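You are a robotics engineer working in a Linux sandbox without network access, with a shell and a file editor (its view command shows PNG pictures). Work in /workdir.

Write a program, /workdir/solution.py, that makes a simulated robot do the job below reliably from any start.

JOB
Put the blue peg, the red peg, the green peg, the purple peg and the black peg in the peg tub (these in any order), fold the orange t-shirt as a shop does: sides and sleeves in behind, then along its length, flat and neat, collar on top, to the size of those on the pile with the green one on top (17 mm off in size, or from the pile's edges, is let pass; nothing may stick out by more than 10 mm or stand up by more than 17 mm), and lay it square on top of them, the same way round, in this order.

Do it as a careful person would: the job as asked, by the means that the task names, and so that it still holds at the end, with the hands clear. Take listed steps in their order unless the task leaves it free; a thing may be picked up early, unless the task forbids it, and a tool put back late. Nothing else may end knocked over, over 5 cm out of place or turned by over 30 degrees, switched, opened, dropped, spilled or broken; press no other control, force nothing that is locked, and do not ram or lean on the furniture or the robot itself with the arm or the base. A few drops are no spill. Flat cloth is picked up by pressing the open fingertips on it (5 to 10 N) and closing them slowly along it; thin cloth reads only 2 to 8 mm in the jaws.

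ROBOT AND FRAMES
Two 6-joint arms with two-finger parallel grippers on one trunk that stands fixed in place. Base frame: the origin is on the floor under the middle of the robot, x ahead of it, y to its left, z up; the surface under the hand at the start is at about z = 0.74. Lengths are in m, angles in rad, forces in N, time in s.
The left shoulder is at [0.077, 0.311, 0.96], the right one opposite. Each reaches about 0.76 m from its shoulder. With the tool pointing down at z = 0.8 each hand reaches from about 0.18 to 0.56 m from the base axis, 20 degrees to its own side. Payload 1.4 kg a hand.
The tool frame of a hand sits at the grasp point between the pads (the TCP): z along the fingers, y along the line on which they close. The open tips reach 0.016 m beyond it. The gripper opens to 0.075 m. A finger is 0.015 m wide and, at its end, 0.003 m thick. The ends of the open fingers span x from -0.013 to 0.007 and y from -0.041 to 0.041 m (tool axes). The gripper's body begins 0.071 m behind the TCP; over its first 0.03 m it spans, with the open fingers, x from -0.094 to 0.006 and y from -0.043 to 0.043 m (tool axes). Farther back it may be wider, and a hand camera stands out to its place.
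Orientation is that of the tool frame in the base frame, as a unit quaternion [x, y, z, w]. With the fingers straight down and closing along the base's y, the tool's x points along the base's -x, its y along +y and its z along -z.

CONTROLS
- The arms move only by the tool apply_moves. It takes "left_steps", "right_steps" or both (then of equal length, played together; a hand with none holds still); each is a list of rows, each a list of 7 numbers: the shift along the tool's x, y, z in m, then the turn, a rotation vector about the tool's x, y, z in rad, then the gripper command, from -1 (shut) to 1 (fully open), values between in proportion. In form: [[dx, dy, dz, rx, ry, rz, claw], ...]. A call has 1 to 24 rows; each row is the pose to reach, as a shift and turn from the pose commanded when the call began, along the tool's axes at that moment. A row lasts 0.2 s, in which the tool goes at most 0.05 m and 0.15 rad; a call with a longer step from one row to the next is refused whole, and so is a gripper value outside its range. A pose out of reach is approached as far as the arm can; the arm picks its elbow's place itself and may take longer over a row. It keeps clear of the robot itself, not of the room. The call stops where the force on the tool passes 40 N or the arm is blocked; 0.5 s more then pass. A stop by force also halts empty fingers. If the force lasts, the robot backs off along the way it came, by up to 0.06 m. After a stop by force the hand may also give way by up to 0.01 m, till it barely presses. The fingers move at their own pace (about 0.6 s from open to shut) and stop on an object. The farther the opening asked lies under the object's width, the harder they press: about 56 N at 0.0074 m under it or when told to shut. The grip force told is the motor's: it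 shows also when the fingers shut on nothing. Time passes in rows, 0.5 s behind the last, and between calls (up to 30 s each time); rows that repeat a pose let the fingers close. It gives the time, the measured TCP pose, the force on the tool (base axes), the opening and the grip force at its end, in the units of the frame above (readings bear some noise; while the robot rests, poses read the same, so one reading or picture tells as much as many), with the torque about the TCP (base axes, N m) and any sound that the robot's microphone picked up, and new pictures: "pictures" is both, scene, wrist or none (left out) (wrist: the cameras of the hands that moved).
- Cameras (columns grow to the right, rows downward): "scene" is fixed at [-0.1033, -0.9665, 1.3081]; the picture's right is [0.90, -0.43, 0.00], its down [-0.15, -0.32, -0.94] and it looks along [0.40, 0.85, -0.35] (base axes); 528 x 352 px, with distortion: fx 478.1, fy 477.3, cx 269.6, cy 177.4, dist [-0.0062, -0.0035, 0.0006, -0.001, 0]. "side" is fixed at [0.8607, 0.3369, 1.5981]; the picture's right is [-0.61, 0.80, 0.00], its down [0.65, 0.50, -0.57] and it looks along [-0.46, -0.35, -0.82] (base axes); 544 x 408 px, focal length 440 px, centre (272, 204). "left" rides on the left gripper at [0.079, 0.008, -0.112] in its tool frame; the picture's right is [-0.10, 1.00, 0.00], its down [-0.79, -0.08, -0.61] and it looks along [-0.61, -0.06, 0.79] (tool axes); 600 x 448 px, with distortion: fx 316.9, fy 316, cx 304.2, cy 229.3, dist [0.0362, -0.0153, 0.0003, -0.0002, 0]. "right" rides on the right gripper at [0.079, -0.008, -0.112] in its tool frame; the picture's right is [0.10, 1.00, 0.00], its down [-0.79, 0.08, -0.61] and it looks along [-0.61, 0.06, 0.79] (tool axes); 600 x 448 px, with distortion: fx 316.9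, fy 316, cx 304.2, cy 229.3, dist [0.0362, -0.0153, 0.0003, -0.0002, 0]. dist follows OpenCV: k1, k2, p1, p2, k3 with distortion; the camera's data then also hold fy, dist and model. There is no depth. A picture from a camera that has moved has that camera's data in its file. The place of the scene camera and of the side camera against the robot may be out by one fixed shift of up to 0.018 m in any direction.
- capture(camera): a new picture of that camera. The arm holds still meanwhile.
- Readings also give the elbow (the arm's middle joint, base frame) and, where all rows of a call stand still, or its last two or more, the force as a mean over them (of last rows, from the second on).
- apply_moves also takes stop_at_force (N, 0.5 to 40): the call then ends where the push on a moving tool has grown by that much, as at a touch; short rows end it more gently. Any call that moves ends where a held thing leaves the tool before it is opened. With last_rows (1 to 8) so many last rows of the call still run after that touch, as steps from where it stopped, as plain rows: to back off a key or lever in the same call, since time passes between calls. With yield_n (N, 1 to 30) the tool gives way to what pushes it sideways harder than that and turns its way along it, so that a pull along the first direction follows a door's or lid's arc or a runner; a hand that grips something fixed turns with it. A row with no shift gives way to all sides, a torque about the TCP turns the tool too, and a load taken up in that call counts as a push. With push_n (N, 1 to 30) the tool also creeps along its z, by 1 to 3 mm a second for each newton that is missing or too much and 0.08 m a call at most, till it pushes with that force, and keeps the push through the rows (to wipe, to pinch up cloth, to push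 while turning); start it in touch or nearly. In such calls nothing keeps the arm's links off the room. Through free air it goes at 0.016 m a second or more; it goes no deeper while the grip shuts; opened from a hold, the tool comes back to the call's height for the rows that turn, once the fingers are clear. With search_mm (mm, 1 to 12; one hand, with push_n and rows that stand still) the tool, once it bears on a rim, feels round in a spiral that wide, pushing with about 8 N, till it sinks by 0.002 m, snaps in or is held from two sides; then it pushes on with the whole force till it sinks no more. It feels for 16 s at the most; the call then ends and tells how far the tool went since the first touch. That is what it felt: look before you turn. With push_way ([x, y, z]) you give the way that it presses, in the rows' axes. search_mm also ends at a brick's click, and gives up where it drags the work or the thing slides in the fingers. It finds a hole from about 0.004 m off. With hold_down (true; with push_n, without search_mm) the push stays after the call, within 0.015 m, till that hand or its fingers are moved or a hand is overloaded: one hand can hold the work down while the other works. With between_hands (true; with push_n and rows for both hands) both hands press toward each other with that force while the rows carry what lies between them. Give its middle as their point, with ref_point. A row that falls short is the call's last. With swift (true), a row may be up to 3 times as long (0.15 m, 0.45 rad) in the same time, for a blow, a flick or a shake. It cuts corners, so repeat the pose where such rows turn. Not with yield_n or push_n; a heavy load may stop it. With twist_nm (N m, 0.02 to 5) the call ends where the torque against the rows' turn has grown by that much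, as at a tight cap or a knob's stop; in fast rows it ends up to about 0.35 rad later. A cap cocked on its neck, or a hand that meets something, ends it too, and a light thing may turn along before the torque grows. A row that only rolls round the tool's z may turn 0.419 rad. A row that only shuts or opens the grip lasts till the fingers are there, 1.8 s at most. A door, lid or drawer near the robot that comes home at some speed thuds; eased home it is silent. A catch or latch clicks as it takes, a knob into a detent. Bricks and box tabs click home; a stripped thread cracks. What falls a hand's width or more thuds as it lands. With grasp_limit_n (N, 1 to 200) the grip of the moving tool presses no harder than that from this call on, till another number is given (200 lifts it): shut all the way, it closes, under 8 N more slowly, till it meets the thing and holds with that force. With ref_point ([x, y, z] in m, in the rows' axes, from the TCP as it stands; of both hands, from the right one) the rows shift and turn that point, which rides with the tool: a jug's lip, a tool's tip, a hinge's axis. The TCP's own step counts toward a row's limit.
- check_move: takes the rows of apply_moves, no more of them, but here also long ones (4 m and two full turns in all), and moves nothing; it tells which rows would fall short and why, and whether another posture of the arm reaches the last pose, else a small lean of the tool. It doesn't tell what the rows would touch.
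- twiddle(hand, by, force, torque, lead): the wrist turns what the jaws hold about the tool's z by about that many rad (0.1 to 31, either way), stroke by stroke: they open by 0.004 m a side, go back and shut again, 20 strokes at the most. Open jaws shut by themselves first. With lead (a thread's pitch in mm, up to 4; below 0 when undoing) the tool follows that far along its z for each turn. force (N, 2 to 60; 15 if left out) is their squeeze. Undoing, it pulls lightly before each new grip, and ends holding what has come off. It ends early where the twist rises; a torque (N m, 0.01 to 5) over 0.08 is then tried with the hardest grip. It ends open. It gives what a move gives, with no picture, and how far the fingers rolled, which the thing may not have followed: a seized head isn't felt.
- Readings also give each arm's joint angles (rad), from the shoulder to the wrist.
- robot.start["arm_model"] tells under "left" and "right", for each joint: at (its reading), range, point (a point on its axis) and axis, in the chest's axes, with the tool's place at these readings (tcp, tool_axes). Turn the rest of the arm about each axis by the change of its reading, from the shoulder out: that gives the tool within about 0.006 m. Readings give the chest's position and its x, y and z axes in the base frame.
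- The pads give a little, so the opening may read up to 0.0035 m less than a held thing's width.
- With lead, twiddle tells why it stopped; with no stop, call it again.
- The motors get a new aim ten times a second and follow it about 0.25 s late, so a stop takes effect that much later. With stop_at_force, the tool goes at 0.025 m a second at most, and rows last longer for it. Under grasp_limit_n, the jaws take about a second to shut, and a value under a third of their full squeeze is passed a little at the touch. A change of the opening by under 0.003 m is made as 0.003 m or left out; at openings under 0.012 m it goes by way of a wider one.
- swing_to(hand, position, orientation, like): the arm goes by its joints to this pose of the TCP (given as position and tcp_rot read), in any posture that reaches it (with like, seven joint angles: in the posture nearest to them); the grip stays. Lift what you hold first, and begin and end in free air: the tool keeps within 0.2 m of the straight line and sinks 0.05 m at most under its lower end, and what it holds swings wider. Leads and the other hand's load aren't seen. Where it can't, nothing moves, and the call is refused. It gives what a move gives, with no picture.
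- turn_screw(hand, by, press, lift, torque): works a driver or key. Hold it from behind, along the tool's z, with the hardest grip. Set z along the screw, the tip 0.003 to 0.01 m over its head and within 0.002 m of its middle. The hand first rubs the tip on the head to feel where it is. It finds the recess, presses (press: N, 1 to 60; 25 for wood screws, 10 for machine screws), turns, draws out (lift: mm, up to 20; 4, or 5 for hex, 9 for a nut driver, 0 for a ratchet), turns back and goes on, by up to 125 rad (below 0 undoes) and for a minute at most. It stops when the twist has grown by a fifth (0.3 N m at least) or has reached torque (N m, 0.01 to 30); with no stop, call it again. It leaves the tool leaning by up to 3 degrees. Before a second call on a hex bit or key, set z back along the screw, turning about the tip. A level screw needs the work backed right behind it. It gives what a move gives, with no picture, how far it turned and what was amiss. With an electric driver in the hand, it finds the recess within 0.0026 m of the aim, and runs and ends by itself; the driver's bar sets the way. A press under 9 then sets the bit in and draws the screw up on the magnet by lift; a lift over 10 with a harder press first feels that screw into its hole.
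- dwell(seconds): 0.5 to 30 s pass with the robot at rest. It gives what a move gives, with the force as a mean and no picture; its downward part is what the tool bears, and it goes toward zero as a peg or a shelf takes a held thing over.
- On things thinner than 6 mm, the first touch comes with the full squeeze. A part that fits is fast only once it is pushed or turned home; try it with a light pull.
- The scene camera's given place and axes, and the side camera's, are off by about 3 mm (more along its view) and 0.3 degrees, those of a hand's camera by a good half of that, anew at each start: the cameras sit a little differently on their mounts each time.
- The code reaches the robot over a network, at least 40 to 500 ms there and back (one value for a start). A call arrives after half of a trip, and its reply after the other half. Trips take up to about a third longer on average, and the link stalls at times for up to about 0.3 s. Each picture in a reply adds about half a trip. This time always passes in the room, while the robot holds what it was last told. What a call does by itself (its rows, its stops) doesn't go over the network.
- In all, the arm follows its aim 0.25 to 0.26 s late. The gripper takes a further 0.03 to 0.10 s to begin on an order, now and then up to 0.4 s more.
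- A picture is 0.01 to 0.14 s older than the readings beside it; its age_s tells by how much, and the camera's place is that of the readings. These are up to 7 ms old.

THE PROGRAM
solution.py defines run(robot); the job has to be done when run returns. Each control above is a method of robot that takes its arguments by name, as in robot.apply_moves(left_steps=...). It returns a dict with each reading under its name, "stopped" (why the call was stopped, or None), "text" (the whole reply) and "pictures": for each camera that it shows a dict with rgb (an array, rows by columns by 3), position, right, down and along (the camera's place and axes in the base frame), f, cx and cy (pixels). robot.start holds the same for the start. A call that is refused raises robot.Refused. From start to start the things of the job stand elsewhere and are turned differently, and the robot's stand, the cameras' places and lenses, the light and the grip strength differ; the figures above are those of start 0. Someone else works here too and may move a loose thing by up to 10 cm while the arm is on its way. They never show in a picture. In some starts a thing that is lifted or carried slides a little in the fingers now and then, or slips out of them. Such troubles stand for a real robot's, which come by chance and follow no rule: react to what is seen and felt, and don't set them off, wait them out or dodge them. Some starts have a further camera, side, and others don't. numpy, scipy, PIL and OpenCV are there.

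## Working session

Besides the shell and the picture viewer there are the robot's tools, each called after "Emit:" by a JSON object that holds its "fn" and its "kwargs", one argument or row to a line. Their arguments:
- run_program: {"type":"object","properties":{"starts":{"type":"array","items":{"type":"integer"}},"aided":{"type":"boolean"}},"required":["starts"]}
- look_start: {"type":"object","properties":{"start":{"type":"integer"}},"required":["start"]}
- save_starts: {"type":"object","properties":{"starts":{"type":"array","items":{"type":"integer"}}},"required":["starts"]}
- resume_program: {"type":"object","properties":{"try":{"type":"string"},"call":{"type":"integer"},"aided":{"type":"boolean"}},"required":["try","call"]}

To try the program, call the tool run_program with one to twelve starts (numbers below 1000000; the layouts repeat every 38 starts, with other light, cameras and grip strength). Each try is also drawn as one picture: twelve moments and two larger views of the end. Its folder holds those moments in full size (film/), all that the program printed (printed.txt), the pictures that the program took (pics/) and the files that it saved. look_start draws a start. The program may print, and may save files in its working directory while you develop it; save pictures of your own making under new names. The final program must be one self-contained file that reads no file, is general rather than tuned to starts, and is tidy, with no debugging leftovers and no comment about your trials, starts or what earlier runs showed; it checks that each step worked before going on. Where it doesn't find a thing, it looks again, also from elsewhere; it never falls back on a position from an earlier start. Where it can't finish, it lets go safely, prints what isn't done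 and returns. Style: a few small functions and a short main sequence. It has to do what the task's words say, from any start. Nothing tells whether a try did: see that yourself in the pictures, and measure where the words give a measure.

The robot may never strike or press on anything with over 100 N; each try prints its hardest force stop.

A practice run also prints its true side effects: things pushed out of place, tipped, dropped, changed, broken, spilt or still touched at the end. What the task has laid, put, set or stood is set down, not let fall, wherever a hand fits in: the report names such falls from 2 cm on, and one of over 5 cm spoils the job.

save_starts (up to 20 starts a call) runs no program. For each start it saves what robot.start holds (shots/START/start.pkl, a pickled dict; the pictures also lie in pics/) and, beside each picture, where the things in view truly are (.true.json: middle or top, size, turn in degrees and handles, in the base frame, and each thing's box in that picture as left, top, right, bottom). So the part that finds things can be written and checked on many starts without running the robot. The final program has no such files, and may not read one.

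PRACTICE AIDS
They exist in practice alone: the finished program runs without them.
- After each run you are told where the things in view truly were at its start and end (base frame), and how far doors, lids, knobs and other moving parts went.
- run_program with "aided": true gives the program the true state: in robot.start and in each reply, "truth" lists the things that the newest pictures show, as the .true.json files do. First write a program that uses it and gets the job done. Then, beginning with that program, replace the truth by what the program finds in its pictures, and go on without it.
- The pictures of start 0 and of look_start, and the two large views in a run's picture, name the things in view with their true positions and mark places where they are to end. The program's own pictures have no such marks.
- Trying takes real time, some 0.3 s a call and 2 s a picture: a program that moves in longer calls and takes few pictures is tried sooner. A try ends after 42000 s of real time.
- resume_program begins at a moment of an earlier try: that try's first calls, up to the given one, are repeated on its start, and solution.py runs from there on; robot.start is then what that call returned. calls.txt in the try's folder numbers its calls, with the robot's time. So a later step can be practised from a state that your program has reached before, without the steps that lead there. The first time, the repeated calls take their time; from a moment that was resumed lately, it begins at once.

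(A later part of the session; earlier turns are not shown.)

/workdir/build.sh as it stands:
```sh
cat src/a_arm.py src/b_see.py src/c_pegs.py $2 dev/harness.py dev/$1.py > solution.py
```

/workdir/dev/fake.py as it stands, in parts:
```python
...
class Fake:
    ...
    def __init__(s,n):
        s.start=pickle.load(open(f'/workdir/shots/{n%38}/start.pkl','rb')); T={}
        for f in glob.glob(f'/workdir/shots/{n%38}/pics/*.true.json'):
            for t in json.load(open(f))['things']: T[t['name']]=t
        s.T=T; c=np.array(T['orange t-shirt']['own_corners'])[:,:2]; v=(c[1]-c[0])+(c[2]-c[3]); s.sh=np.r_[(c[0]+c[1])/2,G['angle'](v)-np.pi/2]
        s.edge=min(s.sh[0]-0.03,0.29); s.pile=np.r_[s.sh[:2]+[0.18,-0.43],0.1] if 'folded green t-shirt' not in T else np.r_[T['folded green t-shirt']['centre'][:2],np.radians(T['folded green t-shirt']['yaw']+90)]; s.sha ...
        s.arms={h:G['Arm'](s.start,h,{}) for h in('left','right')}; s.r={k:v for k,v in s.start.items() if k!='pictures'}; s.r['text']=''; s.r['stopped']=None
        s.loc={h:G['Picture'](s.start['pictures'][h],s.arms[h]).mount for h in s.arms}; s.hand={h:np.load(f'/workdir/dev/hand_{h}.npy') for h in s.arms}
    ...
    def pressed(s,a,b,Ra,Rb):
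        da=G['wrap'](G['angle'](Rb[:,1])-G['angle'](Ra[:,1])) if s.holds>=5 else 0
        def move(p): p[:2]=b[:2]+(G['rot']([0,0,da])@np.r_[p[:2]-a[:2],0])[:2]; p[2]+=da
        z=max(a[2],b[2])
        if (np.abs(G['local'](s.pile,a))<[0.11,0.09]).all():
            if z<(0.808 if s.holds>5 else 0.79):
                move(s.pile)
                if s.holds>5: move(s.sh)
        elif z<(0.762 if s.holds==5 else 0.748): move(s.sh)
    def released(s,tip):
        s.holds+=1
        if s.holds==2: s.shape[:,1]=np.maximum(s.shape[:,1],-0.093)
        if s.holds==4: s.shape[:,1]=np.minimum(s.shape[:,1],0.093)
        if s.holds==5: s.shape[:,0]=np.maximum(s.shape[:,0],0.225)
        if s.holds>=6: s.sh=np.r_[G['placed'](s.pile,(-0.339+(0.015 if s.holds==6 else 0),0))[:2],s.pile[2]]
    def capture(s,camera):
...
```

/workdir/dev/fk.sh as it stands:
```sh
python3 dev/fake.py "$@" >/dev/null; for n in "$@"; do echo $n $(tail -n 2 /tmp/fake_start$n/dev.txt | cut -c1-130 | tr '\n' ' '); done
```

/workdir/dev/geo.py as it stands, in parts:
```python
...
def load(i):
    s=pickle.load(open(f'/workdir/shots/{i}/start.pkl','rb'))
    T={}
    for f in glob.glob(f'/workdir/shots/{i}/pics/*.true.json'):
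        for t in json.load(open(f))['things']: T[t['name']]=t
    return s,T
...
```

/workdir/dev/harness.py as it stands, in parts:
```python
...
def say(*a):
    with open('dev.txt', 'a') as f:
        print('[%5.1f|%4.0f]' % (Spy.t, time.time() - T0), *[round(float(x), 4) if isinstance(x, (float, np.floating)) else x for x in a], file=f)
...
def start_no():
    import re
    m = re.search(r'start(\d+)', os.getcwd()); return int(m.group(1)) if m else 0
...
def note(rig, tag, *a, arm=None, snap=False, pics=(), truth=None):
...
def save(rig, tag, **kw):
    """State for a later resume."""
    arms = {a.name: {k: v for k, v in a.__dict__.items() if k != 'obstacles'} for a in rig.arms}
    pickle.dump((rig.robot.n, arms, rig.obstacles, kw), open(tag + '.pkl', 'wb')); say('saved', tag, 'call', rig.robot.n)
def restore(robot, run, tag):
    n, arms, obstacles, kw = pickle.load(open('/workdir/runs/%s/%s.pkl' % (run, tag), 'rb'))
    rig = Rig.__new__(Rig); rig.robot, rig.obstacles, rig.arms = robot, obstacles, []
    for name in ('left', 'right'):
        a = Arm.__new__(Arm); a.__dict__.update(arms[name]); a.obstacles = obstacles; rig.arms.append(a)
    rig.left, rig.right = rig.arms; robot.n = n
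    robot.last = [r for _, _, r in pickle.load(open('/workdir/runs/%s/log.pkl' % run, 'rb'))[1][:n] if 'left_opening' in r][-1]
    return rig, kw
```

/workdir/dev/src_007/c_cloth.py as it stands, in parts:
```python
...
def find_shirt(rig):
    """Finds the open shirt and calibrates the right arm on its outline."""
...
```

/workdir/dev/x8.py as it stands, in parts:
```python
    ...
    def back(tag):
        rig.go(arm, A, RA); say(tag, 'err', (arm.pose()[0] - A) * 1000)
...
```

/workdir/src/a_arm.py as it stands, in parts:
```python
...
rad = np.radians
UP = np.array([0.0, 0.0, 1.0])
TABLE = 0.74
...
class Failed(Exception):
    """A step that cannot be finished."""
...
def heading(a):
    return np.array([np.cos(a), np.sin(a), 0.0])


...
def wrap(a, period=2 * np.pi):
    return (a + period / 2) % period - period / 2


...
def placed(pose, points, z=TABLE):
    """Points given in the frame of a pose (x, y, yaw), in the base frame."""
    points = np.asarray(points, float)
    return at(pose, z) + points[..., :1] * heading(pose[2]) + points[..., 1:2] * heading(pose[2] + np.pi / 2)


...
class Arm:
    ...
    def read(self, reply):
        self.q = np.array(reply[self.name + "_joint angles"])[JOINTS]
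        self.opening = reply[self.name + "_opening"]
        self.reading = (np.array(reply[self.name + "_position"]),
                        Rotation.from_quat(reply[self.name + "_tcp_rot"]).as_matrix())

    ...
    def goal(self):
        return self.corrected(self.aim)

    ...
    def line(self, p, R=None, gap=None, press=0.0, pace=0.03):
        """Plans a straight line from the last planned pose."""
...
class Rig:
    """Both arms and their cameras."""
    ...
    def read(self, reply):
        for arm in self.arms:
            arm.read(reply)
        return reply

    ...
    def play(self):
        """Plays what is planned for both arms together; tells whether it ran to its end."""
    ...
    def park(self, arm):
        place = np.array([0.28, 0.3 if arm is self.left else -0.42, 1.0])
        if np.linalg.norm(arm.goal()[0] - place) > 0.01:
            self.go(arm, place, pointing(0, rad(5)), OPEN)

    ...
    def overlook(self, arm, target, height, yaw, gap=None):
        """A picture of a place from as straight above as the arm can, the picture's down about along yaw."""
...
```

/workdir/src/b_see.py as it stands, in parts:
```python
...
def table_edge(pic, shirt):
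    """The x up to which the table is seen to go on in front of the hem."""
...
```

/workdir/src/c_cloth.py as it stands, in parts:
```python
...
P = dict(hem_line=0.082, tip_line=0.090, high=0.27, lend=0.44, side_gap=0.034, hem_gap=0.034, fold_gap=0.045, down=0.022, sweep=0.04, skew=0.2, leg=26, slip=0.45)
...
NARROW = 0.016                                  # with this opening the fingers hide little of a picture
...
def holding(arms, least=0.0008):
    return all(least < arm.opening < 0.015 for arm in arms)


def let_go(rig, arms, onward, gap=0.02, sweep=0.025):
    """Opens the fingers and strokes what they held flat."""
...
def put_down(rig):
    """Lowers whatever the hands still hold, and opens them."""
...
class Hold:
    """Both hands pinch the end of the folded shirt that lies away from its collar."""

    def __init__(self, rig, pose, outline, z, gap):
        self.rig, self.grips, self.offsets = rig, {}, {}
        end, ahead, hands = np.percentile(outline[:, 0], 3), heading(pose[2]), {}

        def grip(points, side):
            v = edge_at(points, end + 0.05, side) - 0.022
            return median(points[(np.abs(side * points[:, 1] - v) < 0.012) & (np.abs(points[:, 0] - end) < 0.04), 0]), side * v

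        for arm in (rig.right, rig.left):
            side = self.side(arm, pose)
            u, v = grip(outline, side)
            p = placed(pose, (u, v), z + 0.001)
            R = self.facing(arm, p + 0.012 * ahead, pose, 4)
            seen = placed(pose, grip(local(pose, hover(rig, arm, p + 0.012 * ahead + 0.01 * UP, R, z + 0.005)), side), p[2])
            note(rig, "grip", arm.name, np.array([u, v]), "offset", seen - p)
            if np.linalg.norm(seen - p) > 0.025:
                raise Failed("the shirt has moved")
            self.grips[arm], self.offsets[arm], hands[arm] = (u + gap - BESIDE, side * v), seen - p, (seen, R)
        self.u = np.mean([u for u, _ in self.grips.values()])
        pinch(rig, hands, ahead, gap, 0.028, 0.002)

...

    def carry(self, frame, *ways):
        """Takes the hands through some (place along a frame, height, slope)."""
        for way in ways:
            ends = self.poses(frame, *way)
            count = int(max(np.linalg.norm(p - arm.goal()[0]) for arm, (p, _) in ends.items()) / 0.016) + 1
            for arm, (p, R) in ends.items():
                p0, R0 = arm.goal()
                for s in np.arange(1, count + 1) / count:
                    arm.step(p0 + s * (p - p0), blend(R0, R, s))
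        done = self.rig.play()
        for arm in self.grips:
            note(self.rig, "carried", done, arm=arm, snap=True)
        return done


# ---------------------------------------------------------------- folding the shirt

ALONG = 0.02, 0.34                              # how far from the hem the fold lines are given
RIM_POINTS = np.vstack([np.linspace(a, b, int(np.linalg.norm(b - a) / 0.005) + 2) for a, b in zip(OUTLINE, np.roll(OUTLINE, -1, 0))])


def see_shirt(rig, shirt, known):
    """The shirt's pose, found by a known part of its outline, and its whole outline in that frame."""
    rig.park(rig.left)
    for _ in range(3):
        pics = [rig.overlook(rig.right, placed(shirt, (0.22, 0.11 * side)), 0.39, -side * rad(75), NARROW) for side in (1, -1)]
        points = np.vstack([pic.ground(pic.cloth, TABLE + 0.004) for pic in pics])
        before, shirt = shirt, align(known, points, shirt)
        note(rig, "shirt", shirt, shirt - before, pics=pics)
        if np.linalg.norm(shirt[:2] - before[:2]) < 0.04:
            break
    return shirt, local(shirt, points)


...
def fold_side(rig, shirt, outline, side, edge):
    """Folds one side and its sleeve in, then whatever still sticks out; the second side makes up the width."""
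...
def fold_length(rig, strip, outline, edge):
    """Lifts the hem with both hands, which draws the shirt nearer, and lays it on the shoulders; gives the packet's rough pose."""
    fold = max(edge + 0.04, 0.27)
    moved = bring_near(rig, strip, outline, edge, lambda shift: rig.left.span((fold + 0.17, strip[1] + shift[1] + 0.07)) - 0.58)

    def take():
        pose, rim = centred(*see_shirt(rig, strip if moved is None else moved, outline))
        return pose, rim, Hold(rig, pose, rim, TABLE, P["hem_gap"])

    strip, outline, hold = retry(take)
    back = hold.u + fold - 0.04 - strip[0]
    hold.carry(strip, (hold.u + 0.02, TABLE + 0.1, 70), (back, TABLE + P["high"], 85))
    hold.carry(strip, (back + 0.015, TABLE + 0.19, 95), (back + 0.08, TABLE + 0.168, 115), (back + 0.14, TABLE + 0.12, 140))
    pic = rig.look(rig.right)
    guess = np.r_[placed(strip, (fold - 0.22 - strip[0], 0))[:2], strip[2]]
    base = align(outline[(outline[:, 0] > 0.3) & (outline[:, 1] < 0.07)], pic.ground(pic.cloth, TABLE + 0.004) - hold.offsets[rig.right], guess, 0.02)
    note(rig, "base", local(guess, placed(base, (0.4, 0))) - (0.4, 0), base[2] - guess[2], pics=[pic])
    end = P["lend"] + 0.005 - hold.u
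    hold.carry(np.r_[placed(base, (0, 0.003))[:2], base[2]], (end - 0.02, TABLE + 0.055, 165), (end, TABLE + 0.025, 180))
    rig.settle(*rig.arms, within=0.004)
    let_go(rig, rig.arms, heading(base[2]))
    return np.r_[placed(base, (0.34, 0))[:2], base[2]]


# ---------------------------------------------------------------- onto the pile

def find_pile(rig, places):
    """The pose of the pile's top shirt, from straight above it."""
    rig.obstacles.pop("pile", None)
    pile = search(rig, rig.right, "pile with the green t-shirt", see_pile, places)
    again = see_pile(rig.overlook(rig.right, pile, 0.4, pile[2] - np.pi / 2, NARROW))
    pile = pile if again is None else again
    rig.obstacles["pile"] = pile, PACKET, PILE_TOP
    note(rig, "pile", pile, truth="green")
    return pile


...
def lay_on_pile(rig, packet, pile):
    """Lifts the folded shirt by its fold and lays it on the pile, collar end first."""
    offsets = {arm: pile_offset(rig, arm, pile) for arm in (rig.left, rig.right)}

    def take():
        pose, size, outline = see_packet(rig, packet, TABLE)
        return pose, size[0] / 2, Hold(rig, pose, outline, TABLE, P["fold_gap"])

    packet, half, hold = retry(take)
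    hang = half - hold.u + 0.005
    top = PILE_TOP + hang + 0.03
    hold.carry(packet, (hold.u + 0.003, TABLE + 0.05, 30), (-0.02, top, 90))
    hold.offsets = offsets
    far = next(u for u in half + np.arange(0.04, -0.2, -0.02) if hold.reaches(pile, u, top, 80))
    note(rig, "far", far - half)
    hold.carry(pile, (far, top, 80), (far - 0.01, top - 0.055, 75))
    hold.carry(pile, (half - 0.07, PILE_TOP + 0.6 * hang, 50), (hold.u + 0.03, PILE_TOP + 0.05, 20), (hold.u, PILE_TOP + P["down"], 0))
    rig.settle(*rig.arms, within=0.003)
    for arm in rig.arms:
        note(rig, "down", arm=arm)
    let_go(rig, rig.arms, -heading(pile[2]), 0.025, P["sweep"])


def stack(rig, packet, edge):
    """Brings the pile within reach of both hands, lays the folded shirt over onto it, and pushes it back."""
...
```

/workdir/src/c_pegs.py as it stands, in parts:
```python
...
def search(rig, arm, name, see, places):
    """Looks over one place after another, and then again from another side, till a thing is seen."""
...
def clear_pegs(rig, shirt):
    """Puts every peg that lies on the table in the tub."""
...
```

```bash
cd /workdir; python3 - <<'EOF'
import re,glob,pickle,numpy as np
def sub(f,a,b):
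    s=open(f).read(); assert s.count(a)==1,(f,a,s.count(a)); open(f,'w').write(s.replace(a,b))
H={}
for d in sorted(glob.glob('runs/*')):
    n=int(d.split('start')[1])%38
    try: st,log=pickle.load(open(d+'/log.pkl','rb'))
    except Exception as e: continue
    if n in H: continue
    for r in [st]+[x[2] for x in log]:
        g=[t for t in r.get('truth') or [] if 'green t-shirt' in t['name']]
        if g: H[n]=g[0]; break
pickle.dump(H,open('dev/homes.pkl','wb'))
F='dev/fake.py'
sub(F,"        s.T=T; c=","        H=pickle.load(open('/workdir/dev/homes.pkl','rb'))\n        if n%38 in H: T['folded green t-shirt']=H[n%38]\n        s.T=T; c=")
sub(F,"""        if (np.abs(G['local'](s.pile,a))<[0.11,0.09]).all():""","""        if s.holds>5:
            la,lb=G['local'](s.pile,a),G['local'](s.pile,b); f=lambda l:(np.abs(l)-[0.1145,0.0945]).max()
            if z<0.762 and f(lb)<0.006 and f(lb)<f(la): move(s.pile); move(s.sh)
        elif (np.abs(G['local'](s.pile,a))<[0.11,0.09]).all():""")
sub(F,"(-0.339+(0.015 if s.holds==6 else 0),0)","(-0.339,0)")
D='src/c_cloth.py'
sub(D,'''    rig.park(rig.left)
    for _ in range(3):
        pic = rig.overlook(rig.right, guess, 0.355 + z - TABLE, wrap(guess[2], np.pi) + (np.pi / 2 if z == TABLE else -np.pi / 2), NARROW)
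        if len(pic.cloth) < 100:
            raise Failed("the folded shirt was not found")
''','''    rig.park(rig.left)
    for _ in range(3):
        pic = rig.overlook(rig.right, guess, 0.355 + z - TABLE, wrap(guess[2], np.pi) + (np.pi / 2 if z == TABLE else -np.pi / 2), NARROW)
        if len(pic.cloth) < 100:
            pic = search(rig, rig.right, "folded shirt", lambda pic: pic if len(pic.cloth) > 100 else None, guess + AROUND)
''')
sub(D,'''def find_pile(rig, places):''','''AROUND = np.array([[0, 0.2, 0], [0, -0.2, 0], [0.15, 0, 0]])


def find_pile(rig, places):''')
sub(D,'''        done = self.rig.play()
        for arm in self.grips:
            note(self.rig, "carried", done, arm=arm, snap=True)
        return done
''','''        done = self.rig.play()
        for arm in self.grips:
            note(self.rig, "carried", done, arm=arm, snap=True)
        if not holding(self.grips):
            raise Failed("the shirt slipped out of a hand")
        if not done and again:
            self.carry(frame, ways[-1], again=False)

    def lift(self, frame, *way):
        """Lifts the end a little; if it slips, puts it back."""
        low = {arm: arm.goal() for arm in self.grips}
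        try:
            self.carry(frame, way)
        except Failed:
            for arm, (p, R) in low.items():
                arm.line(p + 0.005 * UP, R, pace=0.015)
            let_go(self.rig, self.grips, -heading(frame[2]))
            raise
''')
sub(D,'def carry(self, frame, *ways):','def carry(self, frame, *ways, again=True):')
sub(D,'''        return pose, rim, Hold(rig, pose, rim, TABLE, P["hem_gap"])
''','''        hold = Hold(rig, pose, rim, P["hem_gap"])
        hold.lift(pose, hold.u + 0.015, TABLE + 0.07, 60)
        return pose, rim, hold
''')
sub(D,'''hold.carry(strip, (hold.u + 0.02, TABLE + 0.1, 70), (back, TABLE + P["high"], 85))''','''hold.carry(strip, (back, TABLE + P["high"], 85))''')
sub(D,'''        return pose, size[0] / 2, Hold(rig, pose, outline, TABLE, P["fold_gap"])
''','''        hold = Hold(rig, pose, outline, P["fold_gap"])
        hold.lift(pose, hold.u + 0.003, TABLE + 0.05, 30)
        return pose, size[0] / 2, hold
''')
sub(D,'hold.carry(packet, (hold.u + 0.003, TABLE + 0.05, 30), (-0.02, top, 90))','hold.carry(packet, (-0.02, top, 90))')
sub(D,'def __init__(self, rig, pose, outline, z, gap):','def __init__(self, rig, pose, outline, gap):')
sub(D,'p = placed(pose, (u, v), z + 0.001)','p = placed(pose, (u, v), TABLE + 0.001)')
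sub(D,'R, z + 0.005)), side), p[2])','R, TABLE + 0.005)), side), p[2])')
sub(D,'''# ---------------------------------------------------------------- onto the pile
''','''def fold_shirt(rig, shirt):
    """Folds the sides in and the hem up; gives the folded shirt's rough pose and the table's near edge."""
    find_pile(rig, placed(shirt, [(0.17, -0.42), (0.17, -0.55), (0.0, -0.45), (0.33, -0.45)]))
    shirt, outline = see_shirt(rig, shirt, RIM_POINTS)
    edge = table_edge(rig.overlook(rig.right, shirt, 0.35, rad(-80)), shirt)
    for side in (-1, 1):
        shirt, outline = fold_side(rig, shirt, outline, side, edge)
    save(rig, "strip", shirt=shirt, outline=outline, edge=edge)
    return fold_length(rig, shirt, outline, edge), edge


# ---------------------------------------------------------------- onto the pile
''')
EOF
cat > dev/x10.py <<'EOF'

ORDER = [1, 35, 21, 33, 11, 34, 27, 0, 17, 24, 10, 25]
def experiment(robot):
    k = start_no() // 38 % 2
    P.update(fold_gap=0.042); say(P)
    rig = Rig(robot)
    rig.park(rig.left)
    shirt = find_shirt(rig)
    try:
        clear_pegs(rig, shirt)
    except Failed as e:
        say('PEGS FAILED', e); put_down(rig); rig.park(rig.left)
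    say('pegs done', '#%d' % robot.n)
    packet, edge = fold_shirt(rig, shirt); save(rig, 'packet', packet=packet, edge=edge)
    stack(rig, packet, edge)
    rig.park(rig.right)
    say('FINISHED')
EOF
sh build.sh x10 src/c_cloth.py; time sh dev/fk.sh 11 24; grep -E "push|home|far|probe|LAID|dragged" /tmp/fake_start11/dev.txt /tmp/fake_start24/dev.txt -h | cut -c1-170
```

```text
11 [542.2| 12] #268 home [0.0097 0.003 ] 11.825 [546.6| 12] FINISHED
24 [539.4| 24] #266 home [-0.0031 0.0036] 11.6372 [543.4| 24] FINISHED
[209.4|   6] #102 slide [-0.03  0.    0.  ] edge 0.2975 room 0.0674 0.0762 far 0.0312 0.0028
[217.6|   6] #106 dragged [ 0.0017 -0.0002  0.005 ] err [-1.7  0.2 -4.9] tilt 0 Fz 0.6 open 0.075 grip 0.0
[271.6|   7] #131 slide [0. 0. 0.] edge 0.2975 room 0.0774 0.0774 far 0.0077 0.0077
[314.2|   8] #150 slide [0.   0.19 0.  ] edge 0.2975 room 0.2313 0.0464 far 0.1324 -0.0029
[323.4|   8] #154 dragged [0.0063 0.0022 0.0112] err [ -6.3  -2.2 -11. ] tilt 9 Fz 0.6 open 0.075 grip 0.0
[392.8|   9] #194 dragged [0.0095 0.0049 0.0154] err [ -9.5  -4.9 -15.2] tilt 2 Fz 0.6 open 0.075 grip 0.0
[426.2|  10] #208 dragged [0.0026 0.0022 0.0097] err [-2.7 -2.2 -9.6] tilt 1 Fz 0.6 open 0.075 grip 0.0
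[445.0|  10] #216 probe left [-0.0026  0.0001]
[452.0|  10] #219 probe right [-0.0036  0.0016]
[477.4|  11] #239 far 0.04
[499.8|  11] #250 LAID [-0.0009  0.    ] -0.0377 [0.2249 0.1861]
[500.8|  11] #252 home [ 0.1503 -0.5597] 17.257
[500.8|  11] #252 push [ 0.4024 -0.2268  0.0209] to [ 0.4863 -0.5149 -1.651 ] of 26 26 aside -0.0304 slip 0.3478
[517.0|  11] #256 pushed err [ 0.  -0.1 -0.2] tilt 30 Fz 0.6 open 0.075 grip 0.0
[527.2|  12] #261 home [ 0.0999 -0.2471] 11.2197
[527.2|  12] #261 push [ 0.4858 -0.5286 -0.0844] to [ 0.5637 -0.7809 -1.651 ] of 23 23 aside -0.0379 slip 0.3801
[537.8|  12] #264 pushed err [ 0.  -0.1 -0.2] tilt 45 Fz 0.6 open 0.075 grip 0.0
[542.2|  12] #268 home [0.0097 0.003 ] 11.825
[213.0|  18] #102 slide [-0.06 -0.04  0.  ] edge 0.2983 room 0.0229 0.0223 far 0.0705 0.0003
[222.6|  18] #106 dragged [ 0.0019 -0.0004  0.0056] err [-2.   0.4 -5.5] tilt 0 Fz -1.4 open 0.075 grip 0.1
[277.4|  19] #131 slide [0. 0. 0.] edge 0.2983 room 0.0826 0.0826 far 0.0024 0.0024
[318.4|  20] #150 slide [0.   0.16 0.  ] edge 0.2983 room 0.1596 0.0533 far 0.1077 -0.004
[327.0|  20] #154 dragged [0.0073 0.0035 0.0118] err [ -7.4  -3.5 -11.6] tilt 14 Fz -1.4 open 0.075 grip 0.1
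[396.4|  21] #194 dragged [0.0092 0.0048 0.0153] err [ -9.3  -4.7 -15.2] tilt 2 Fz -1.4 open 0.075 grip 0.1
[425.6|  22] #207 dragged [0.0025 0.0022 0.0093] err [-2.5 -2.2 -9.2] tilt 1 Fz -1.4 open 0.075 grip 0.1
[444.8|  22] #215 probe left [-0.0028 -0.0001]
[451.8|  22] #218 probe right [-0.0034  0.0011]
[477.2|  23] #238 far 0.04
[499.6|  23] #249 LAID [-0.0009 -0.0001] -0.0028 [0.2247 0.186 ]
[500.6|  23] #251 home [ 0.1896 -0.4113] 3.6896
[500.6|  23] #251 push [ 0.4027 -0.2264  0.0109] to [ 0.5312 -0.4975 -1.4279] of 26 26 aside -0.037 slip 0.3259
[516.8|  23] #255 pushed err [ 0.1 -0.1 -0.1] tilt 30 Fz -1.4 open 0.075 grip 0.1
[527.4|  23] #260 home [ 0.0462 -0.1317] 10.9837
[527.4|  23] #260 push [ 0.5329 -0.5116  0.1382] to [ 0.5988 -0.6396 -1.4243] of 13 13 aside -0.033 slip 0.3295
[535.0|  24] #262 pushed err [ 0.1 -0.1 -0.1] tilt 45 Fz -1.4 open 0.075 grip 0.1
[539.4|  24] #266 home [-0.0031  0.0036] 11.6372
real	0m24.354s
user	0m26.099s
sys	0m0.369s
```

```bash
cd /workdir; (sh dev/fk.sh 0 1 6 9 10 12 13 15 16 17 21 > /tmp/a.txt &  sh dev/fk.sh 22 23 25 26 27 28 30 33 34 35 36 > /tmp/b.txt; wait); cat /tmp/a.txt /tmp/b.txt | cut -c1-200; grep -c " push " /tmp/fake_start{0,1,6,9,10,12,13,15,16,17,21,22,23,25,26,27,28,30,33,34,35,36}/dev.txt | cut -d: -f2 | tr '\n' ' '
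```

```text
0 [514.2| 14] #260 home [0.0056 0.0067] 11.6867 [518.6| 14] FINISHED
1 [534.0| 27] #265 home [0.0038 0.0143] 11.3865 [538.8| 27] FINISHED
6 [506.4| 39] #265 home [-0. 0.0075] 11.5578 [510.8| 39] FINISHED
9 KeyError: 'tub'
10 [506.2| 54] #259 home [0.0019 0.0156] 0.0642 [509.4| 54] FINISHED
12 [505.8| 64] #265 home [ 0.0004 -0.0183] -0.2506 [509.8| 65] FINISHED
13 [502.6| 74] #261 home [0.0024 0.0161] 0.0578 [506.2| 74] FINISHED
15 [500.4| 85] #258 home [-0.0082 0.0025] 0.0688 [504.0| 85] FINISHED
16 [507.8| 96] #262 home [-0.0119 0.0048] -9.0015 [511.0| 96] FINISHED
17 [496.8| 107] #251 home [-0.0012 0.0156] 9.4448 [501.2| 107] FINISHED
21 [511.8| 117] #261 home [0.0009 0.0158] 2.1701 [516.2| 117] FINISHED
22 [488.8| 14] #252 home [-0.0115 0.0072] -0.6078 [492.0| 14] FINISHED
23 [509.0| 26] #255 home [0.0054 0.0116] 11.5618 [513.4| 26] FINISHED
25 [532.2| 38] #267 home [0.0027 0.0208] -6.6056 [535.4| 38] FINISHED
26 [520.2| 50] #273 home [0.0024 0.013 ] 5.7018 [524.2| 50] FINISHED
27 [482.0| 60] #259 home [-0.0084 0.0006] -0.03 [486.0| 60] FINISHED
28 [512.0| 70] #257 home [-0.0029 0.0144] 9.1378 [516.0| 70] FINISHED
30 [515.0| 80] #261 home [-0.0007 0.0052] 5.3313 [519.0| 80] FINISHED
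33 [493.6| 90] #254 home [-0.0072 0.0052] 1.1361 [497.6| 90] FINISHED
34 [497.2| 101] #253 home [0.0015 0.0122] 7.3201 [501.6| 101] FINISHED
35 [541.2| 111] #268 home [-0.0055 0.0085] 7.1769 [545.2| 111] FINISHED
36 [491.2| 120] #250 home [-0.0063 0.0131] 2.7878 [495.6| 120] FINISHED
2 2 2 0 2 1 2 2 2 2 2 2 2 2 2 2 2 2 2 1 2 2 
```

```bash
cd /workdir; sed -i 's/^    k = start_no() \/\/ 38 % 2/    say(time.ctime())\n    if start_no() >= 1000: return/' dev/x10.py; sh build.sh x10 src/c_cloth.py; tail -20 solution.py | head -8
```

```text
    robot.last = [r for _, _, r in pickle.load(open('/workdir/runs/%s/log.pkl' % run, 'rb'))[1][:n] if 'left_opening' in r][-1]
    return rig, kw

ORDER = [1, 35, 21, 33, 11, 34, 27, 0, 17, 24, 10, 25]
def experiment(robot):
    say(time.ctime())
    if start_no() >= 1000: return
    P.update(fold_gap=0.042); say(P)
```

Emit:
{"fn": "run_program", "kwargs": {
  "starts": [77,111,97,109,87,110,103,76,93,100,86,101],
  "aided": true
}}

```text
start 77: the program ran to its end; ended at 624 s after 361 calls; force stops 2, the hardest at 52 N; side effects: none; picture: runs/017_start77/film.png
truly, at the start (base frame, m): blue peg middle [0.327, 0.371, 0.748], turned -19.0 degrees; peg tub top [0.584, 0.292, 0.744], turned 150.0 degrees; red peg middle [0.283, 0.116, 0.748], turned -11.0 degrees; green peg middle [0.274, 0.259, 0.748], turned -143.0 degrees; purple peg middle [0.438, 0.16, 0.748], turned -3.0 degrees; black peg middle [0.399, 0.219, 0.748], turned 12.0 degrees; orange t-shirt middle [0.469, -0.149, 0.742], its own corners (two of the hem, then the upper outer ends) [[0.241, -0.32, 0.742], [0.234, 0.013, 0.742], [0.579, 0.106, 0.743], [0.589, -0.399, 0.743]], the middle of its top edge [0.672, -0.145, 0.742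], 100% lying open; peg tub middle [0.584, 0.292, 0.77], turned -120.0 degrees
truly, at the end (base frame, m): blue peg middle [0.597, 0.293, 0.786], turned 2.0 degrees; peg tub top [0.586, 0.294, 0.744], turned 150.0 degrees; red peg middle [0.597, 0.316, 0.773], turned 13.0 degrees; green peg middle [0.58, 0.28, 0.768], turned 172.0 degrees; purple peg middle [0.582, 0.278, 0.752], turned -27.0 degrees; black peg middle [0.602, 0.312, 0.755], turned -9.0 degrees; orange t-shirt middle [0.385, -0.582, 0.794], its own corners (two of the hem, then the upper outer ends) [[0.479, -0.601, 0.795], [0.458, -0.672, 0.789], [0.428, -0.544, 0.791], [0.391, -0.643, 0.797]], the middle of its top edge [0.494, -0.624, 0.784], 27% lying open; folded green t-shirt middle [0.395, -0.581, 0.771], turned -108.0 degrees; folded cream t-shirt middle [0.392, -0.574, 0.75], turned -107.0 degrees; peg tub middle [0.586, 0.294, 0.77], turned -120.0 degrees

start 111: the program ran to its end; ended at 643 s after 335 calls; force stops 0; side effects: none; picture: runs/017_start111/film.png
truly, at the start (base frame, m): blue peg middle [0.387, 0.305, 0.748], turned 121.0 degrees; red peg middle [0.348, 0.204, 0.748], turned -6.0 degrees; green peg middle [0.507, 0.069, 0.748], turned -42.0 degrees; purple peg middle [0.558, 0.29, 0.748], turned 0.0 degrees; black peg middle [0.535, 0.156, 0.748], turned -28.0 degrees; orange t-shirt middle [0.555, -0.199, 0.742], its own corners (two of the hem, then the upper outer ends) [[0.319, -0.36, 0.742], [0.328, -0.027, 0.742], [0.677, 0.05, 0.743], [0.663, -0.455, 0.743]], the middle of its top edge [0.758, -0.205, 0.742], 100% lying open; peg tub middle [0.703, 0.163, 0.77], turned -83.0 degrees
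truly, at the end (base frame, m): blue peg middle [0.707, 0.181, 0.768], turned -179.0 degrees; red peg middle [0.707, 0.183, 0.752], turned 9.0 degrees; green peg middle [0.706, 0.154, 0.755], turned 9.0 degrees; purple peg middle [0.698, 0.137, 0.771], turned 29.0 degrees; black peg middle [0.719, 0.133, 0.752], turned 5.0 degrees; orange t-shirt middle [0.51, -0.595, 0.797], its own corners (two of the hem, then the upper outer ends) [[0.601, -0.558, 0.789], [0.609, -0.636, 0.788], [0.559, -0.544, 0.791], [0.56, -0.641, 0.814]], the middle of its top edge [0.612, -0.573, 0.784], 26% lying open; folded green t-shirt middle [0.505, -0.597, 0.771], turned -85.0 degrees; folded cream t-shirt middle [0.506, -0.585, 0.75], turned -86.0 degrees

start 97: the program ran to its end; ended at 718 s after 385 calls; force stops 0; side effects: none; picture: runs/017_start97/film.png
truly, at the start (base frame, m): blue peg middle [0.303, 0.343, 0.748], turned 172.0 degrees; peg tub top [0.618, 0.227, 0.744], turned -148.0 degrees; red peg middle [0.288, 0.292, 0.748], turned -7.0 degrees; green peg middle [0.267, 0.082, 0.748], turned -31.0 degrees; purple peg middle [0.478, 0.309, 0.748], turned 72.0 degrees; black peg middle [0.405, 0.094, 0.748], turned -4.0 degrees; orange t-shirt middle [0.436, -0.123, 0.742], its own corners (two of the hem, then the upper outer ends) [[0.211, -0.298, 0.742], [0.198, 0.034, 0.742], [0.541, 0.134, 0.743], [0.561, -0.37, 0.743]], the middle of its top edge [0.639, -0.115, 0.742], 100% lying open; peg tub middle [0.618, 0.227, 0.77], turned -58.0 degrees
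truly, at the end (base frame, m): blue peg middle [0.623, 0.24, 0.765], turned 164.0 degrees; peg tub top [0.619, 0.226, 0.744], turned -148.0 degrees; red peg middle [0.643, 0.257, 0.755], turned -35.0 degrees; green peg middle [0.613, 0.221, 0.755], turned -9.0 degrees; purple peg middle [0.629, 0.192, 0.752], turned 11.0 degrees; black peg middle [0.623, 0.23, 0.779], turned -24.0 degrees; orange t-shirt middle [0.393, -0.568, 0.796], its own corners (two of the hem, then the upper outer ends) [[0.482, -0.517, 0.788], [0.501, -0.627, 0.786], [0.443, -0.507, 0.795], [0.445, -0.612, 0.804]], the middle of its top edge [0.499, -0.536, 0.783], 26% lying open; folded green t-shirt middle [0.394, -0.578, 0.771], turned -87.0 degrees; folded cream t-shirt middle [0.395, -0.573, 0.75], turned -89.0 degrees; peg tub middle [0.619, 0.226, 0.77], turned -58.0 degrees

start 109: the program ran to its end; ended at 563 s after 336 calls; force stops 1, the hardest at 40 N; side effects: none; picture: runs/017_start109/film.png
truly, at the start (base frame, m): blue peg middle [0.327, 0.157, 0.748], turned 5.0 degrees; peg tub top [0.551, 0.042, 0.744], turned 176.0 degrees; red peg middle [0.312, 0.065, 0.748], turned 22.0 degrees; green peg middle [0.373, -0.122, 0.748], turned -174.0 degrees; purple peg middle [0.432, 0.161, 0.748], turned 110.0 degrees; black peg middle [0.416, -0.027, 0.748], turned -168.0 degrees; orange t-shirt middle [0.561, -0.329, 0.742], its own corners (two of the hem, then the upper outer ends) [[0.327, -0.493, 0.742], [0.332, -0.16, 0.742], [0.679, -0.078, 0.743], [0.673, -0.583, 0.743]], the middle of its top edge [0.764, -0.332, 0.742], 100% lying open; peg tub middle [0.551, 0.042, 0.77], turned -94.0 degrees
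truly, at the end (base frame, m): blue peg middle [0.6, 0.059, 0.767], turned -95.0 degrees; peg tub top [0.551, 0.042, 0.744], turned 176.0 degrees; red peg middle [0.549, 0.021, 0.768], turned -25.0 degrees; green peg middle [0.555, 0.057, 0.755], turned -178.0 degrees; purple peg middle [0.548, 0.045, 0.773], turned 158.0 degrees; black peg middle [0.548, 0.025, 0.752], turned 163.0 degrees; orange t-shirt middle [0.379, -0.764, 0.799], its own corners (two of the hem, then the upper outer ends) [[0.445, -0.75, 0.784], [0.448, -0.842, 0.785], [0.423, -0.717, 0.795], [0.421, -0.823, 0.806]], the middle of its top edge [0.474, -0.773, 0.789], 25% lying open; folded green t-shirt middle [0.382, -0.761, 0.771], turned -94.0 degrees; folded cream t-shirt middle [0.374, -0.762, 0.75], turned -95.0 degrees

start 87: the program ran to its end; ended at 642 s after 341 calls; force stops 0; side effects: wj pile was pushed out of place; picture: runs/017_start87/film.png
truly, at the start (base frame, m): blue peg middle [0.394, 0.111, 0.748], turned 40.0 degrees; peg tub top [0.7, 0.05, 0.744], turned 163.0 degrees; red peg middle [0.457, -0.078, 0.748], turned 23.0 degrees; green peg middle [0.351, -0.037, 0.748], turned -4.0 degrees; purple peg middle [0.534, 0.159, 0.748], turned -113.0 degrees; black peg middle [0.395, 0.03, 0.748], turned -24.0 degrees; orange t-shirt middle [0.582, -0.337, 0.742], its own corners (two of the hem, then the upper outer ends) [[0.339, -0.486, 0.742], [0.363, -0.154, 0.742], [0.715, -0.093, 0.743], [0.678, -0.597, 0.743]], the middle of its top edge [0.784, -0.351, 0.742], 100% lying open; peg tub middle [0.7, 0.05, 0.77], turned -107.0 degrees
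truly, at the end (base frame, m): blue peg middle [0.691, 0.006, 0.755], turned -24.0 degrees; peg tub top [0.696, 0.05, 0.744], turned 162.0 degrees; red peg middle [0.701, 0.025, 0.752], turned -16.0 degrees; green peg middle [0.701, 0.05, 0.761], turned -7.0 degrees; purple peg middle [0.694, 0.025, 0.772], turned 169.0 degrees; black peg middle [0.709, 0.072, 0.752], turned -1.0 degrees; orange t-shirt middle [0.4, -0.235, 0.794], its own corners (two of the hem, then the upper outer ends) [[0.508, -0.206, 0.788], [0.48, -0.324, 0.787], [0.458, -0.204, 0.792], [0.458, -0.282, 0.791]], the middle of its top edge [0.5, -0.277, 0.783], 28% lying open; folded green t-shirt middle [0.392, -0.234, 0.771], turned -106.0 degrees; folded cream t-shirt middle [0.391, -0.232, 0.75], turned -108.0 degrees

start 110: the program ran to its end; ended at 584 s after 340 calls; force stops 8, the hardest at 54 N; side effects: wj pile was pushed out of place; picture: runs/017_start110/film.png
truly, at the start (base frame, m): blue peg middle [0.392, 0.362, 0.748], turned 163.0 degrees; peg tub top [0.656, 0.251, 0.744], turned -164.0 degrees; red peg middle [0.363, 0.239, 0.748], turned -3.0 degrees; green peg middle [0.424, 0.159, 0.748], turned -33.0 degrees; purple peg middle [0.52, 0.329, 0.748], turned 134.0 degrees; black peg middle [0.521, 0.174, 0.748], turned 23.0 degrees; orange t-shirt middle [0.585, -0.135, 0.742], its own corners (two of the hem, then the upper outer ends) [[0.342, -0.284, 0.742], [0.366, 0.048, 0.742], [0.718, 0.109, 0.743], [0.681, -0.395, 0.743]], the middle of its top edge [0.787, -0.15, 0.742], 100% lying open; peg tub middle [0.656, 0.251, 0.77], turned -74.0 degrees
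truly, at the end (base frame, m): blue peg middle [0.651, 0.274, 0.768], turned -164.0 degrees; peg tub top [0.656, 0.251, 0.744], turned -164.0 degrees; red peg middle [0.657, 0.258, 0.784], turned -4.0 degrees; green peg middle [0.652, 0.234, 0.768], turned 0.0 degrees; purple peg middle [0.648, 0.276, 0.752], turned -156.0 degrees; black peg middle [0.65, 0.231, 0.752], turned 5.0 degrees; orange t-shirt middle [0.425, -0.504, 0.796], its own corners (two of the hem, then the upper outer ends) [[0.498, -0.485, 0.798], [0.533, -0.55, 0.787], [0.486, -0.465, 0.798], [0.452, -0.556, 0.796]], the middle of its top edge [0.532, -0.518, 0.783], 27% lying open; folded green t-shirt middle [0.423, -0.506, 0.771], turned -101.0 degrees; folded cream t-shirt middle [0.422, -0.507, 0.75], turned -103.0 degrees

start 103: the program ran to its end; ended at 545 s after 317 calls; force stops 0; side effects: none; picture: runs/017_start103/film.png
truly, at the start (base frame, m): blue peg middle [0.205, 0.288, 0.748], turned 33.0 degrees; peg tub top [0.512, 0.18, 0.744], turned 172.0 degrees; red peg middle [0.245, 0.086, 0.748], turned -14.0 degrees; green peg middle [0.207, 0.153, 0.748], turned -22.0 degrees; purple peg middle [0.345, 0.286, 0.748], turned -13.0 degrees; black peg middle [0.342, 0.183, 0.748], turned -9.0 degrees; orange t-shirt middle [0.413, -0.2, 0.742], its own corners (two of the hem, then the upper outer ends) [[0.183, -0.369, 0.742], [0.18, -0.036, 0.742], [0.525, 0.053, 0.743], [0.53, -0.451, 0.743]], the middle of its top edge [0.616, -0.198, 0.742], 100% lying open; peg tub middle [0.512, 0.18, 0.77], turned -98.0 degrees
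truly, at the end (base frame, m): blue peg middle [0.514, 0.162, 0.771], turned -23.0 degrees; red peg middle [0.516, 0.2, 0.752], turned -5.0 degrees; green peg middle [0.513, 0.141, 0.755], turned -19.0 degrees; purple peg middle [0.521, 0.191, 0.768], turned -16.0 degrees; black peg middle [0.517, 0.165, 0.752], turned -12.0 degrees; orange t-shirt middle [0.408, -0.574, 0.795], its own corners (two of the hem, then the upper outer ends) [[0.505, -0.543, 0.787], [0.508, -0.62, 0.788], [0.458, -0.52, 0.796], [0.442, -0.614, 0.806]], the middle of its top edge [0.519, -0.558, 0.783], 27% lying open; folded green t-shirt middle [0.412, -0.575, 0.771], turned -91.0 degrees; folded cream t-shirt middle [0.41, -0.567, 0.75], turned -91.0 degrees; peg tub middle [0.513, 0.18, 0.77], turned -98.0 degrees

start 76: the program ran to its end; ended at 474 s after 275 calls; force stops 0; side effects: wj pile was pushed out of place; picture: runs/017_start76/film.png
truly, at the start (base frame, m): blue peg middle [0.342, 0.19, 0.748], turned 8.0 degrees; red peg middle [0.425, -0.021, 0.748], turned 23.0 degrees; green peg middle [0.295, -0.01, 0.748], turned 1.0 degrees; purple peg middle [0.521, 0.152, 0.748], turned -44.0 degrees; black peg middle [0.412, 0.082, 0.748], turned 53.0 degrees; orange t-shirt middle [0.566, -0.274, 0.742], its own corners (two of the hem, then the upper outer ends) [[0.336, -0.442, 0.742], [0.333, -0.109, 0.742], [0.679, -0.021, 0.743], [0.682, -0.526, 0.743]], the middle of its top edge [0.769, -0.273, 0.742], 100% lying open; peg tub middle [0.652, 0.103, 0.77], turned -99.0 degrees
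truly, at the end (base frame, m): blue peg middle [0.653, 0.118, 0.772], turned -8.0 degrees; red peg middle [0.644, 0.063, 0.755], turned -19.0 degrees; green peg middle [0.637, 0.088, 0.771], turned -27.0 degrees; purple peg middle [0.669, 0.081, 0.752], turned -18.0 degrees; black peg middle [0.674, 0.109, 0.755], turned -13.0 degrees; orange t-shirt middle [0.348, -0.02, 0.752], its own corners (two of the hem, then the upper outer ends) [[0.242, -0.006, 0.744], [0.246, -0.039, 0.744], [0.317, 0.036, 0.752], [0.323, -0.084, 0.751]], the middle of its top edge [0.238, -0.019, 0.742], 26% lying open; folded green t-shirt middle [0.443, -0.431, 0.771], turned -120.0 degrees; folded cream t-shirt middle [0.443, -0.427, 0.75], turned -123.0 degrees
ile with the green t-shirt", see_pile, places)
  File "solution.py", line 635, in search
    raise Failed(f"the {name} was not found")
<run_path>.Failed: the pile with the green t-shirt was not found

start 93: the program ran to its end; ended at 672 s after 347 calls; force stops 0; side effects: purple peg was let fall 3 cm into its place; picture: runs/017_start93/film.png
truly, at the start (base frame, m): blue peg middle [0.398, 0.118, 0.748], turned 21.0 degrees; red peg middle [0.351, 0.048, 0.748], turned -147.0 degrees; green peg middle [0.392, -0.031, 0.748], turned 15.0 degrees; purple peg middle [0.552, 0.112, 0.748], turned 70.0 degrees; black peg middle [0.469, 0.04, 0.748], turned 13.0 degrees; orange t-shirt middle [0.539, -0.335, 0.742], its own corners (two of the hem, then the upper outer ends) [[0.32, -0.517, 0.742], [0.296, -0.185, 0.742], [0.636, -0.075, 0.743], [0.671, -0.578, 0.743]], the middle of its top edge [0.741, -0.32, 0.742], 100% lying open; peg tub middle [0.694, 0.048, 0.77], turned -68.0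 degrees
truly, at the end (base frame, m): blue peg middle [0.706, 0.028, 0.768], turned 3.0 degrees; peg tub top [0.687, 0.05, 0.744], turned -161.0 degrees; red peg middle [0.689, 0.044, 0.784], turned 157.0 degrees; green peg middle [0.676, 0.061, 0.765], turned 22.0 degrees; purple peg middle [0.698, 0.016, 0.752], turned 169.0 degrees; black peg middle [0.7, 0.067, 0.752], turned -36.0 degrees; orange t-shirt middle [0.505, -0.7, 0.795], its own corners (two of the hem, then the upper outer ends) [[0.597, -0.674, 0.793], [0.59, -0.761, 0.79], [0.573, -0.676, 0.793], [0.563, -0.741, 0.799]], the middle of its top edge [0.615, -0.722, 0.78], 28% lying open; folded green t-shirt middle [0.5, -0.701, 0.771], turned -97.0 degrees; folded cream t-shirt middle [0.494, -0.704, 0.75], turned -98.0 degrees

start 100: the program ran to its end; ended at 697 s after 315 calls; force stops 1, the hardest at 40 N; side effects: wj pile was pushed out of place; black peg was let fall 3 cm into its place; picture: runs/017_start100/film.png
truly, at the start (base frame, m): blue peg middle [0.423, 0.27, 0.748], turned -20.0 degrees; peg tub top [0.707, 0.121, 0.744], turned 154.0 degrees; red peg middle [0.36, 0.149, 0.748], turned -1.0 degrees; green peg middle [0.41, -0.002, 0.748], turned 12.0 degrees; purple peg middle [0.406, 0.198, 0.748], turned 175.0 degrees; black peg middle [0.437, 0.092, 0.748], turned -7.0 degrees; orange t-shirt middle [0.609, -0.233, 0.742], its own corners (two of the hem, then the upper outer ends) [[0.388, -0.413, 0.742], [0.368, -0.081, 0.742], [0.708, 0.026, 0.743], [0.739, -0.478, 0.743]], the middle of its top edge [0.811, -0.221, 0.742], 100% lying open
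truly, at the end (base frame, m): blue peg middle [0.709, 0.112, 0.771], turned -14.0 degrees; peg tub top [0.707, 0.121, 0.744], turned 154.0 degrees; red peg middle [0.728, 0.136, 0.768], turned -18.0 degrees; green peg middle [0.71, 0.091, 0.768], turned -14.0 degrees; purple peg middle [0.727, 0.128, 0.752], turned 170.0 degrees; black peg middle [0.704, 0.098, 0.752], turned -34.0 degrees; orange t-shirt middle [0.435, -0.503, 0.795], its own corners (two of the hem, then the upper outer ends) [[0.543, -0.478, 0.787], [0.521, -0.566, 0.786], [0.48, -0.474, 0.793], [0.486, -0.557, 0.802]], the middle of its top edge [0.544, -0.5, 0.784], 27% lying open; folded green t-shirt middle [0.438, -0.504, 0.771], turned -91.0 degrees; folded cream t-shirt middle [0.438, -0.503, 0.75], turned -94.0 degrees

start 86: the program ran to its end; ended at 720 s after 327 calls; force stops 0; side effects: none; picture: runs/017_start86/film.png
truly, at the start (base frame, m): blue peg middle [0.351, 0.228, 0.748], turned 9.0 degrees; peg tub top [0.65, 0.173, 0.744], turned 169.0 degrees; red peg middle [0.332, 0.151, 0.748], turned -24.0 degrees; green peg middle [0.396, -0.013, 0.748], turned -23.0 degrees; purple peg middle [0.476, 0.243, 0.748], turned 114.0 degrees; black peg middle [0.488, 0.078, 0.748], turned -21.0 degrees; orange t-shirt middle [0.494, -0.251, 0.742], its own corners (two of the hem, then the upper outer ends) [[0.263, -0.419, 0.742], [0.262, -0.086, 0.742], [0.608, 0.002, 0.743], [0.61, -0.503, 0.743]], the middle of its top edge [0.697, -0.25, 0.742], 100% lying open; peg tub middle [0.65, 0.173, 0.77], turned -101.0 degrees
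truly, at the end (base frame, m): blue peg middle [0.661, 0.189, 0.752], turned -4.0 degrees; peg tub top [0.65, 0.173, 0.744], turned 169.0 degrees; red peg middle [0.673, 0.183, 0.772], turned -11.0 degrees; green peg middle [0.669, 0.163, 0.755], turned -1.0 degrees; purple peg middle [0.657, 0.159, 0.775], turned 165.0 degrees; black peg middle [0.651, 0.139, 0.752], turned -9.0 degrees; orange t-shirt middle [0.451, -0.603, 0.794], its own corners (two of the hem, then the upper outer ends) [[0.508, -0.527, 0.789], [0.569, -0.625, 0.79], [0.478, -0.548, 0.8], [0.533, -0.63, 0.802]], the middle of its top edge [0.554, -0.554, 0.783], 29% lying open; folded green t-shirt middle [0.463, -0.609, 0.771], turned -66.0 degrees; folded cream t-shirt middle [0.463, -0.604, 0.75], turned -69.0 degrees

start 101: the program ran to its end; ended at 580 s after 340 calls; force stops 0; side effects: none; picture: runs/017_start101/film.png
truly, at the start (base frame, m): blue peg middle [0.397, 0.295, 0.748], turned 64.0 degrees; peg tub top [0.662, 0.175, 0.744], turned 152.0 degrees; red peg middle [0.344, 0.197, 0.748], turned 0.0 degrees; green peg middle [0.412, 0.032, 0.748], turned -4.0 degrees; purple peg middle [0.491, 0.303, 0.748], turned 85.0 degrees; black peg middle [0.395, 0.091, 0.748], turned 31.0 degrees; orange t-shirt middle [0.535, -0.177, 0.742], its own corners (two of the hem, then the upper outer ends) [[0.312, -0.355, 0.742], [0.295, -0.022, 0.742], [0.637, 0.081, 0.743], [0.662, -0.423, 0.743]], the middle of its top edge [0.738, -0.167, 0.742], 100% lying open
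truly, at the end (base frame, m): blue peg middle [0.665, 0.187, 0.768], turned -11.0 degrees; peg tub top [0.662, 0.175, 0.744], turned 152.0 degrees; red peg middle [0.664, 0.158, 0.755], turned -20.0 degrees; green peg middle [0.671, 0.182, 0.752], turned -22.0 degrees; purple peg middle [0.658, 0.166, 0.775], turned -16.0 degrees; black peg middle [0.645, 0.141, 0.752], turned -21.0 degrees; orange t-shirt middle [0.542, -0.61, 0.794], its own corners (two of the hem, then the upper outer ends) [[0.599, -0.525, 0.789], [0.659, -0.603, 0.785], [0.555, -0.54, 0.791], [0.617, -0.624, 0.796]], the middle of its top edge [0.622, -0.537, 0.779], 27% lying open; folded green t-shirt middle [0.535, -0.615, 0.771], turned -55.0 degrees; folded cream t-shirt middle [0.53, -0.614, 0.75], turned -57.0 degrees
```

Emit:
{"fn": "run_program", "kwargs": {
  "starts": [1000],
  "aided": true
}}

```text
start 1000: the program ran to its end; ended at 0 s after 0 calls; force stops 0; side effects: none; picture: runs/018_start1000/film.png
truly, at the start (base frame, m): blue peg middle [0.357, 0.336, 0.748], turned 22.0 degrees; peg tub top [0.532, 0.241, 0.744], turned 147.0 degrees; red peg middle [0.21, 0.245, 0.748], turned -4.0 degrees; green peg middle [0.266, 0.101, 0.748], turned -43.0 degrees; purple peg middle [0.34, 0.251, 0.748], turned -2.0 degrees; black peg middle [0.374, 0.099, 0.748], turned -20.0 degrees; orange t-shirt middle [0.41, -0.199, 0.742], its own corners (two of the hem, then the upper outer ends) [[0.177, -0.364, 0.742], [0.18, -0.031, 0.742], [0.527, 0.052, 0.743], [0.523, -0.453, 0.743]], the middle of its top edge [0.613, -0.201, 0.742], 100% lying open; peg tub middle [0.532, 0.241, 0.77], turned -123.0 degrees
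truly, at the end (base frame, m): blue peg middle [0.357, 0.336, 0.748], turned 22.0 degrees; peg tub top [0.532, 0.241, 0.744], turned 147.0 degrees; red peg middle [0.21, 0.245, 0.748], turned -4.0 degrees; green peg middle [0.266, 0.101, 0.748], turned -43.0 degrees; purple peg middle [0.34, 0.251, 0.748], turned -2.0 degrees; black peg middle [0.374, 0.099, 0.748], turned -20.0 degrees; orange t-shirt middle [0.41, -0.199, 0.742], its own corners (two of the hem, then the upper outer ends) [[0.177, -0.364, 0.742], [0.18, -0.031, 0.742], [0.527, 0.052, 0.743], [0.523, -0.453, 0.743]], the middle of its top edge [0.613, -0.201, 0.742], 100% lying open; peg tub middle [0.532, 0.241, 0.77], turned -123.0 degrees
```

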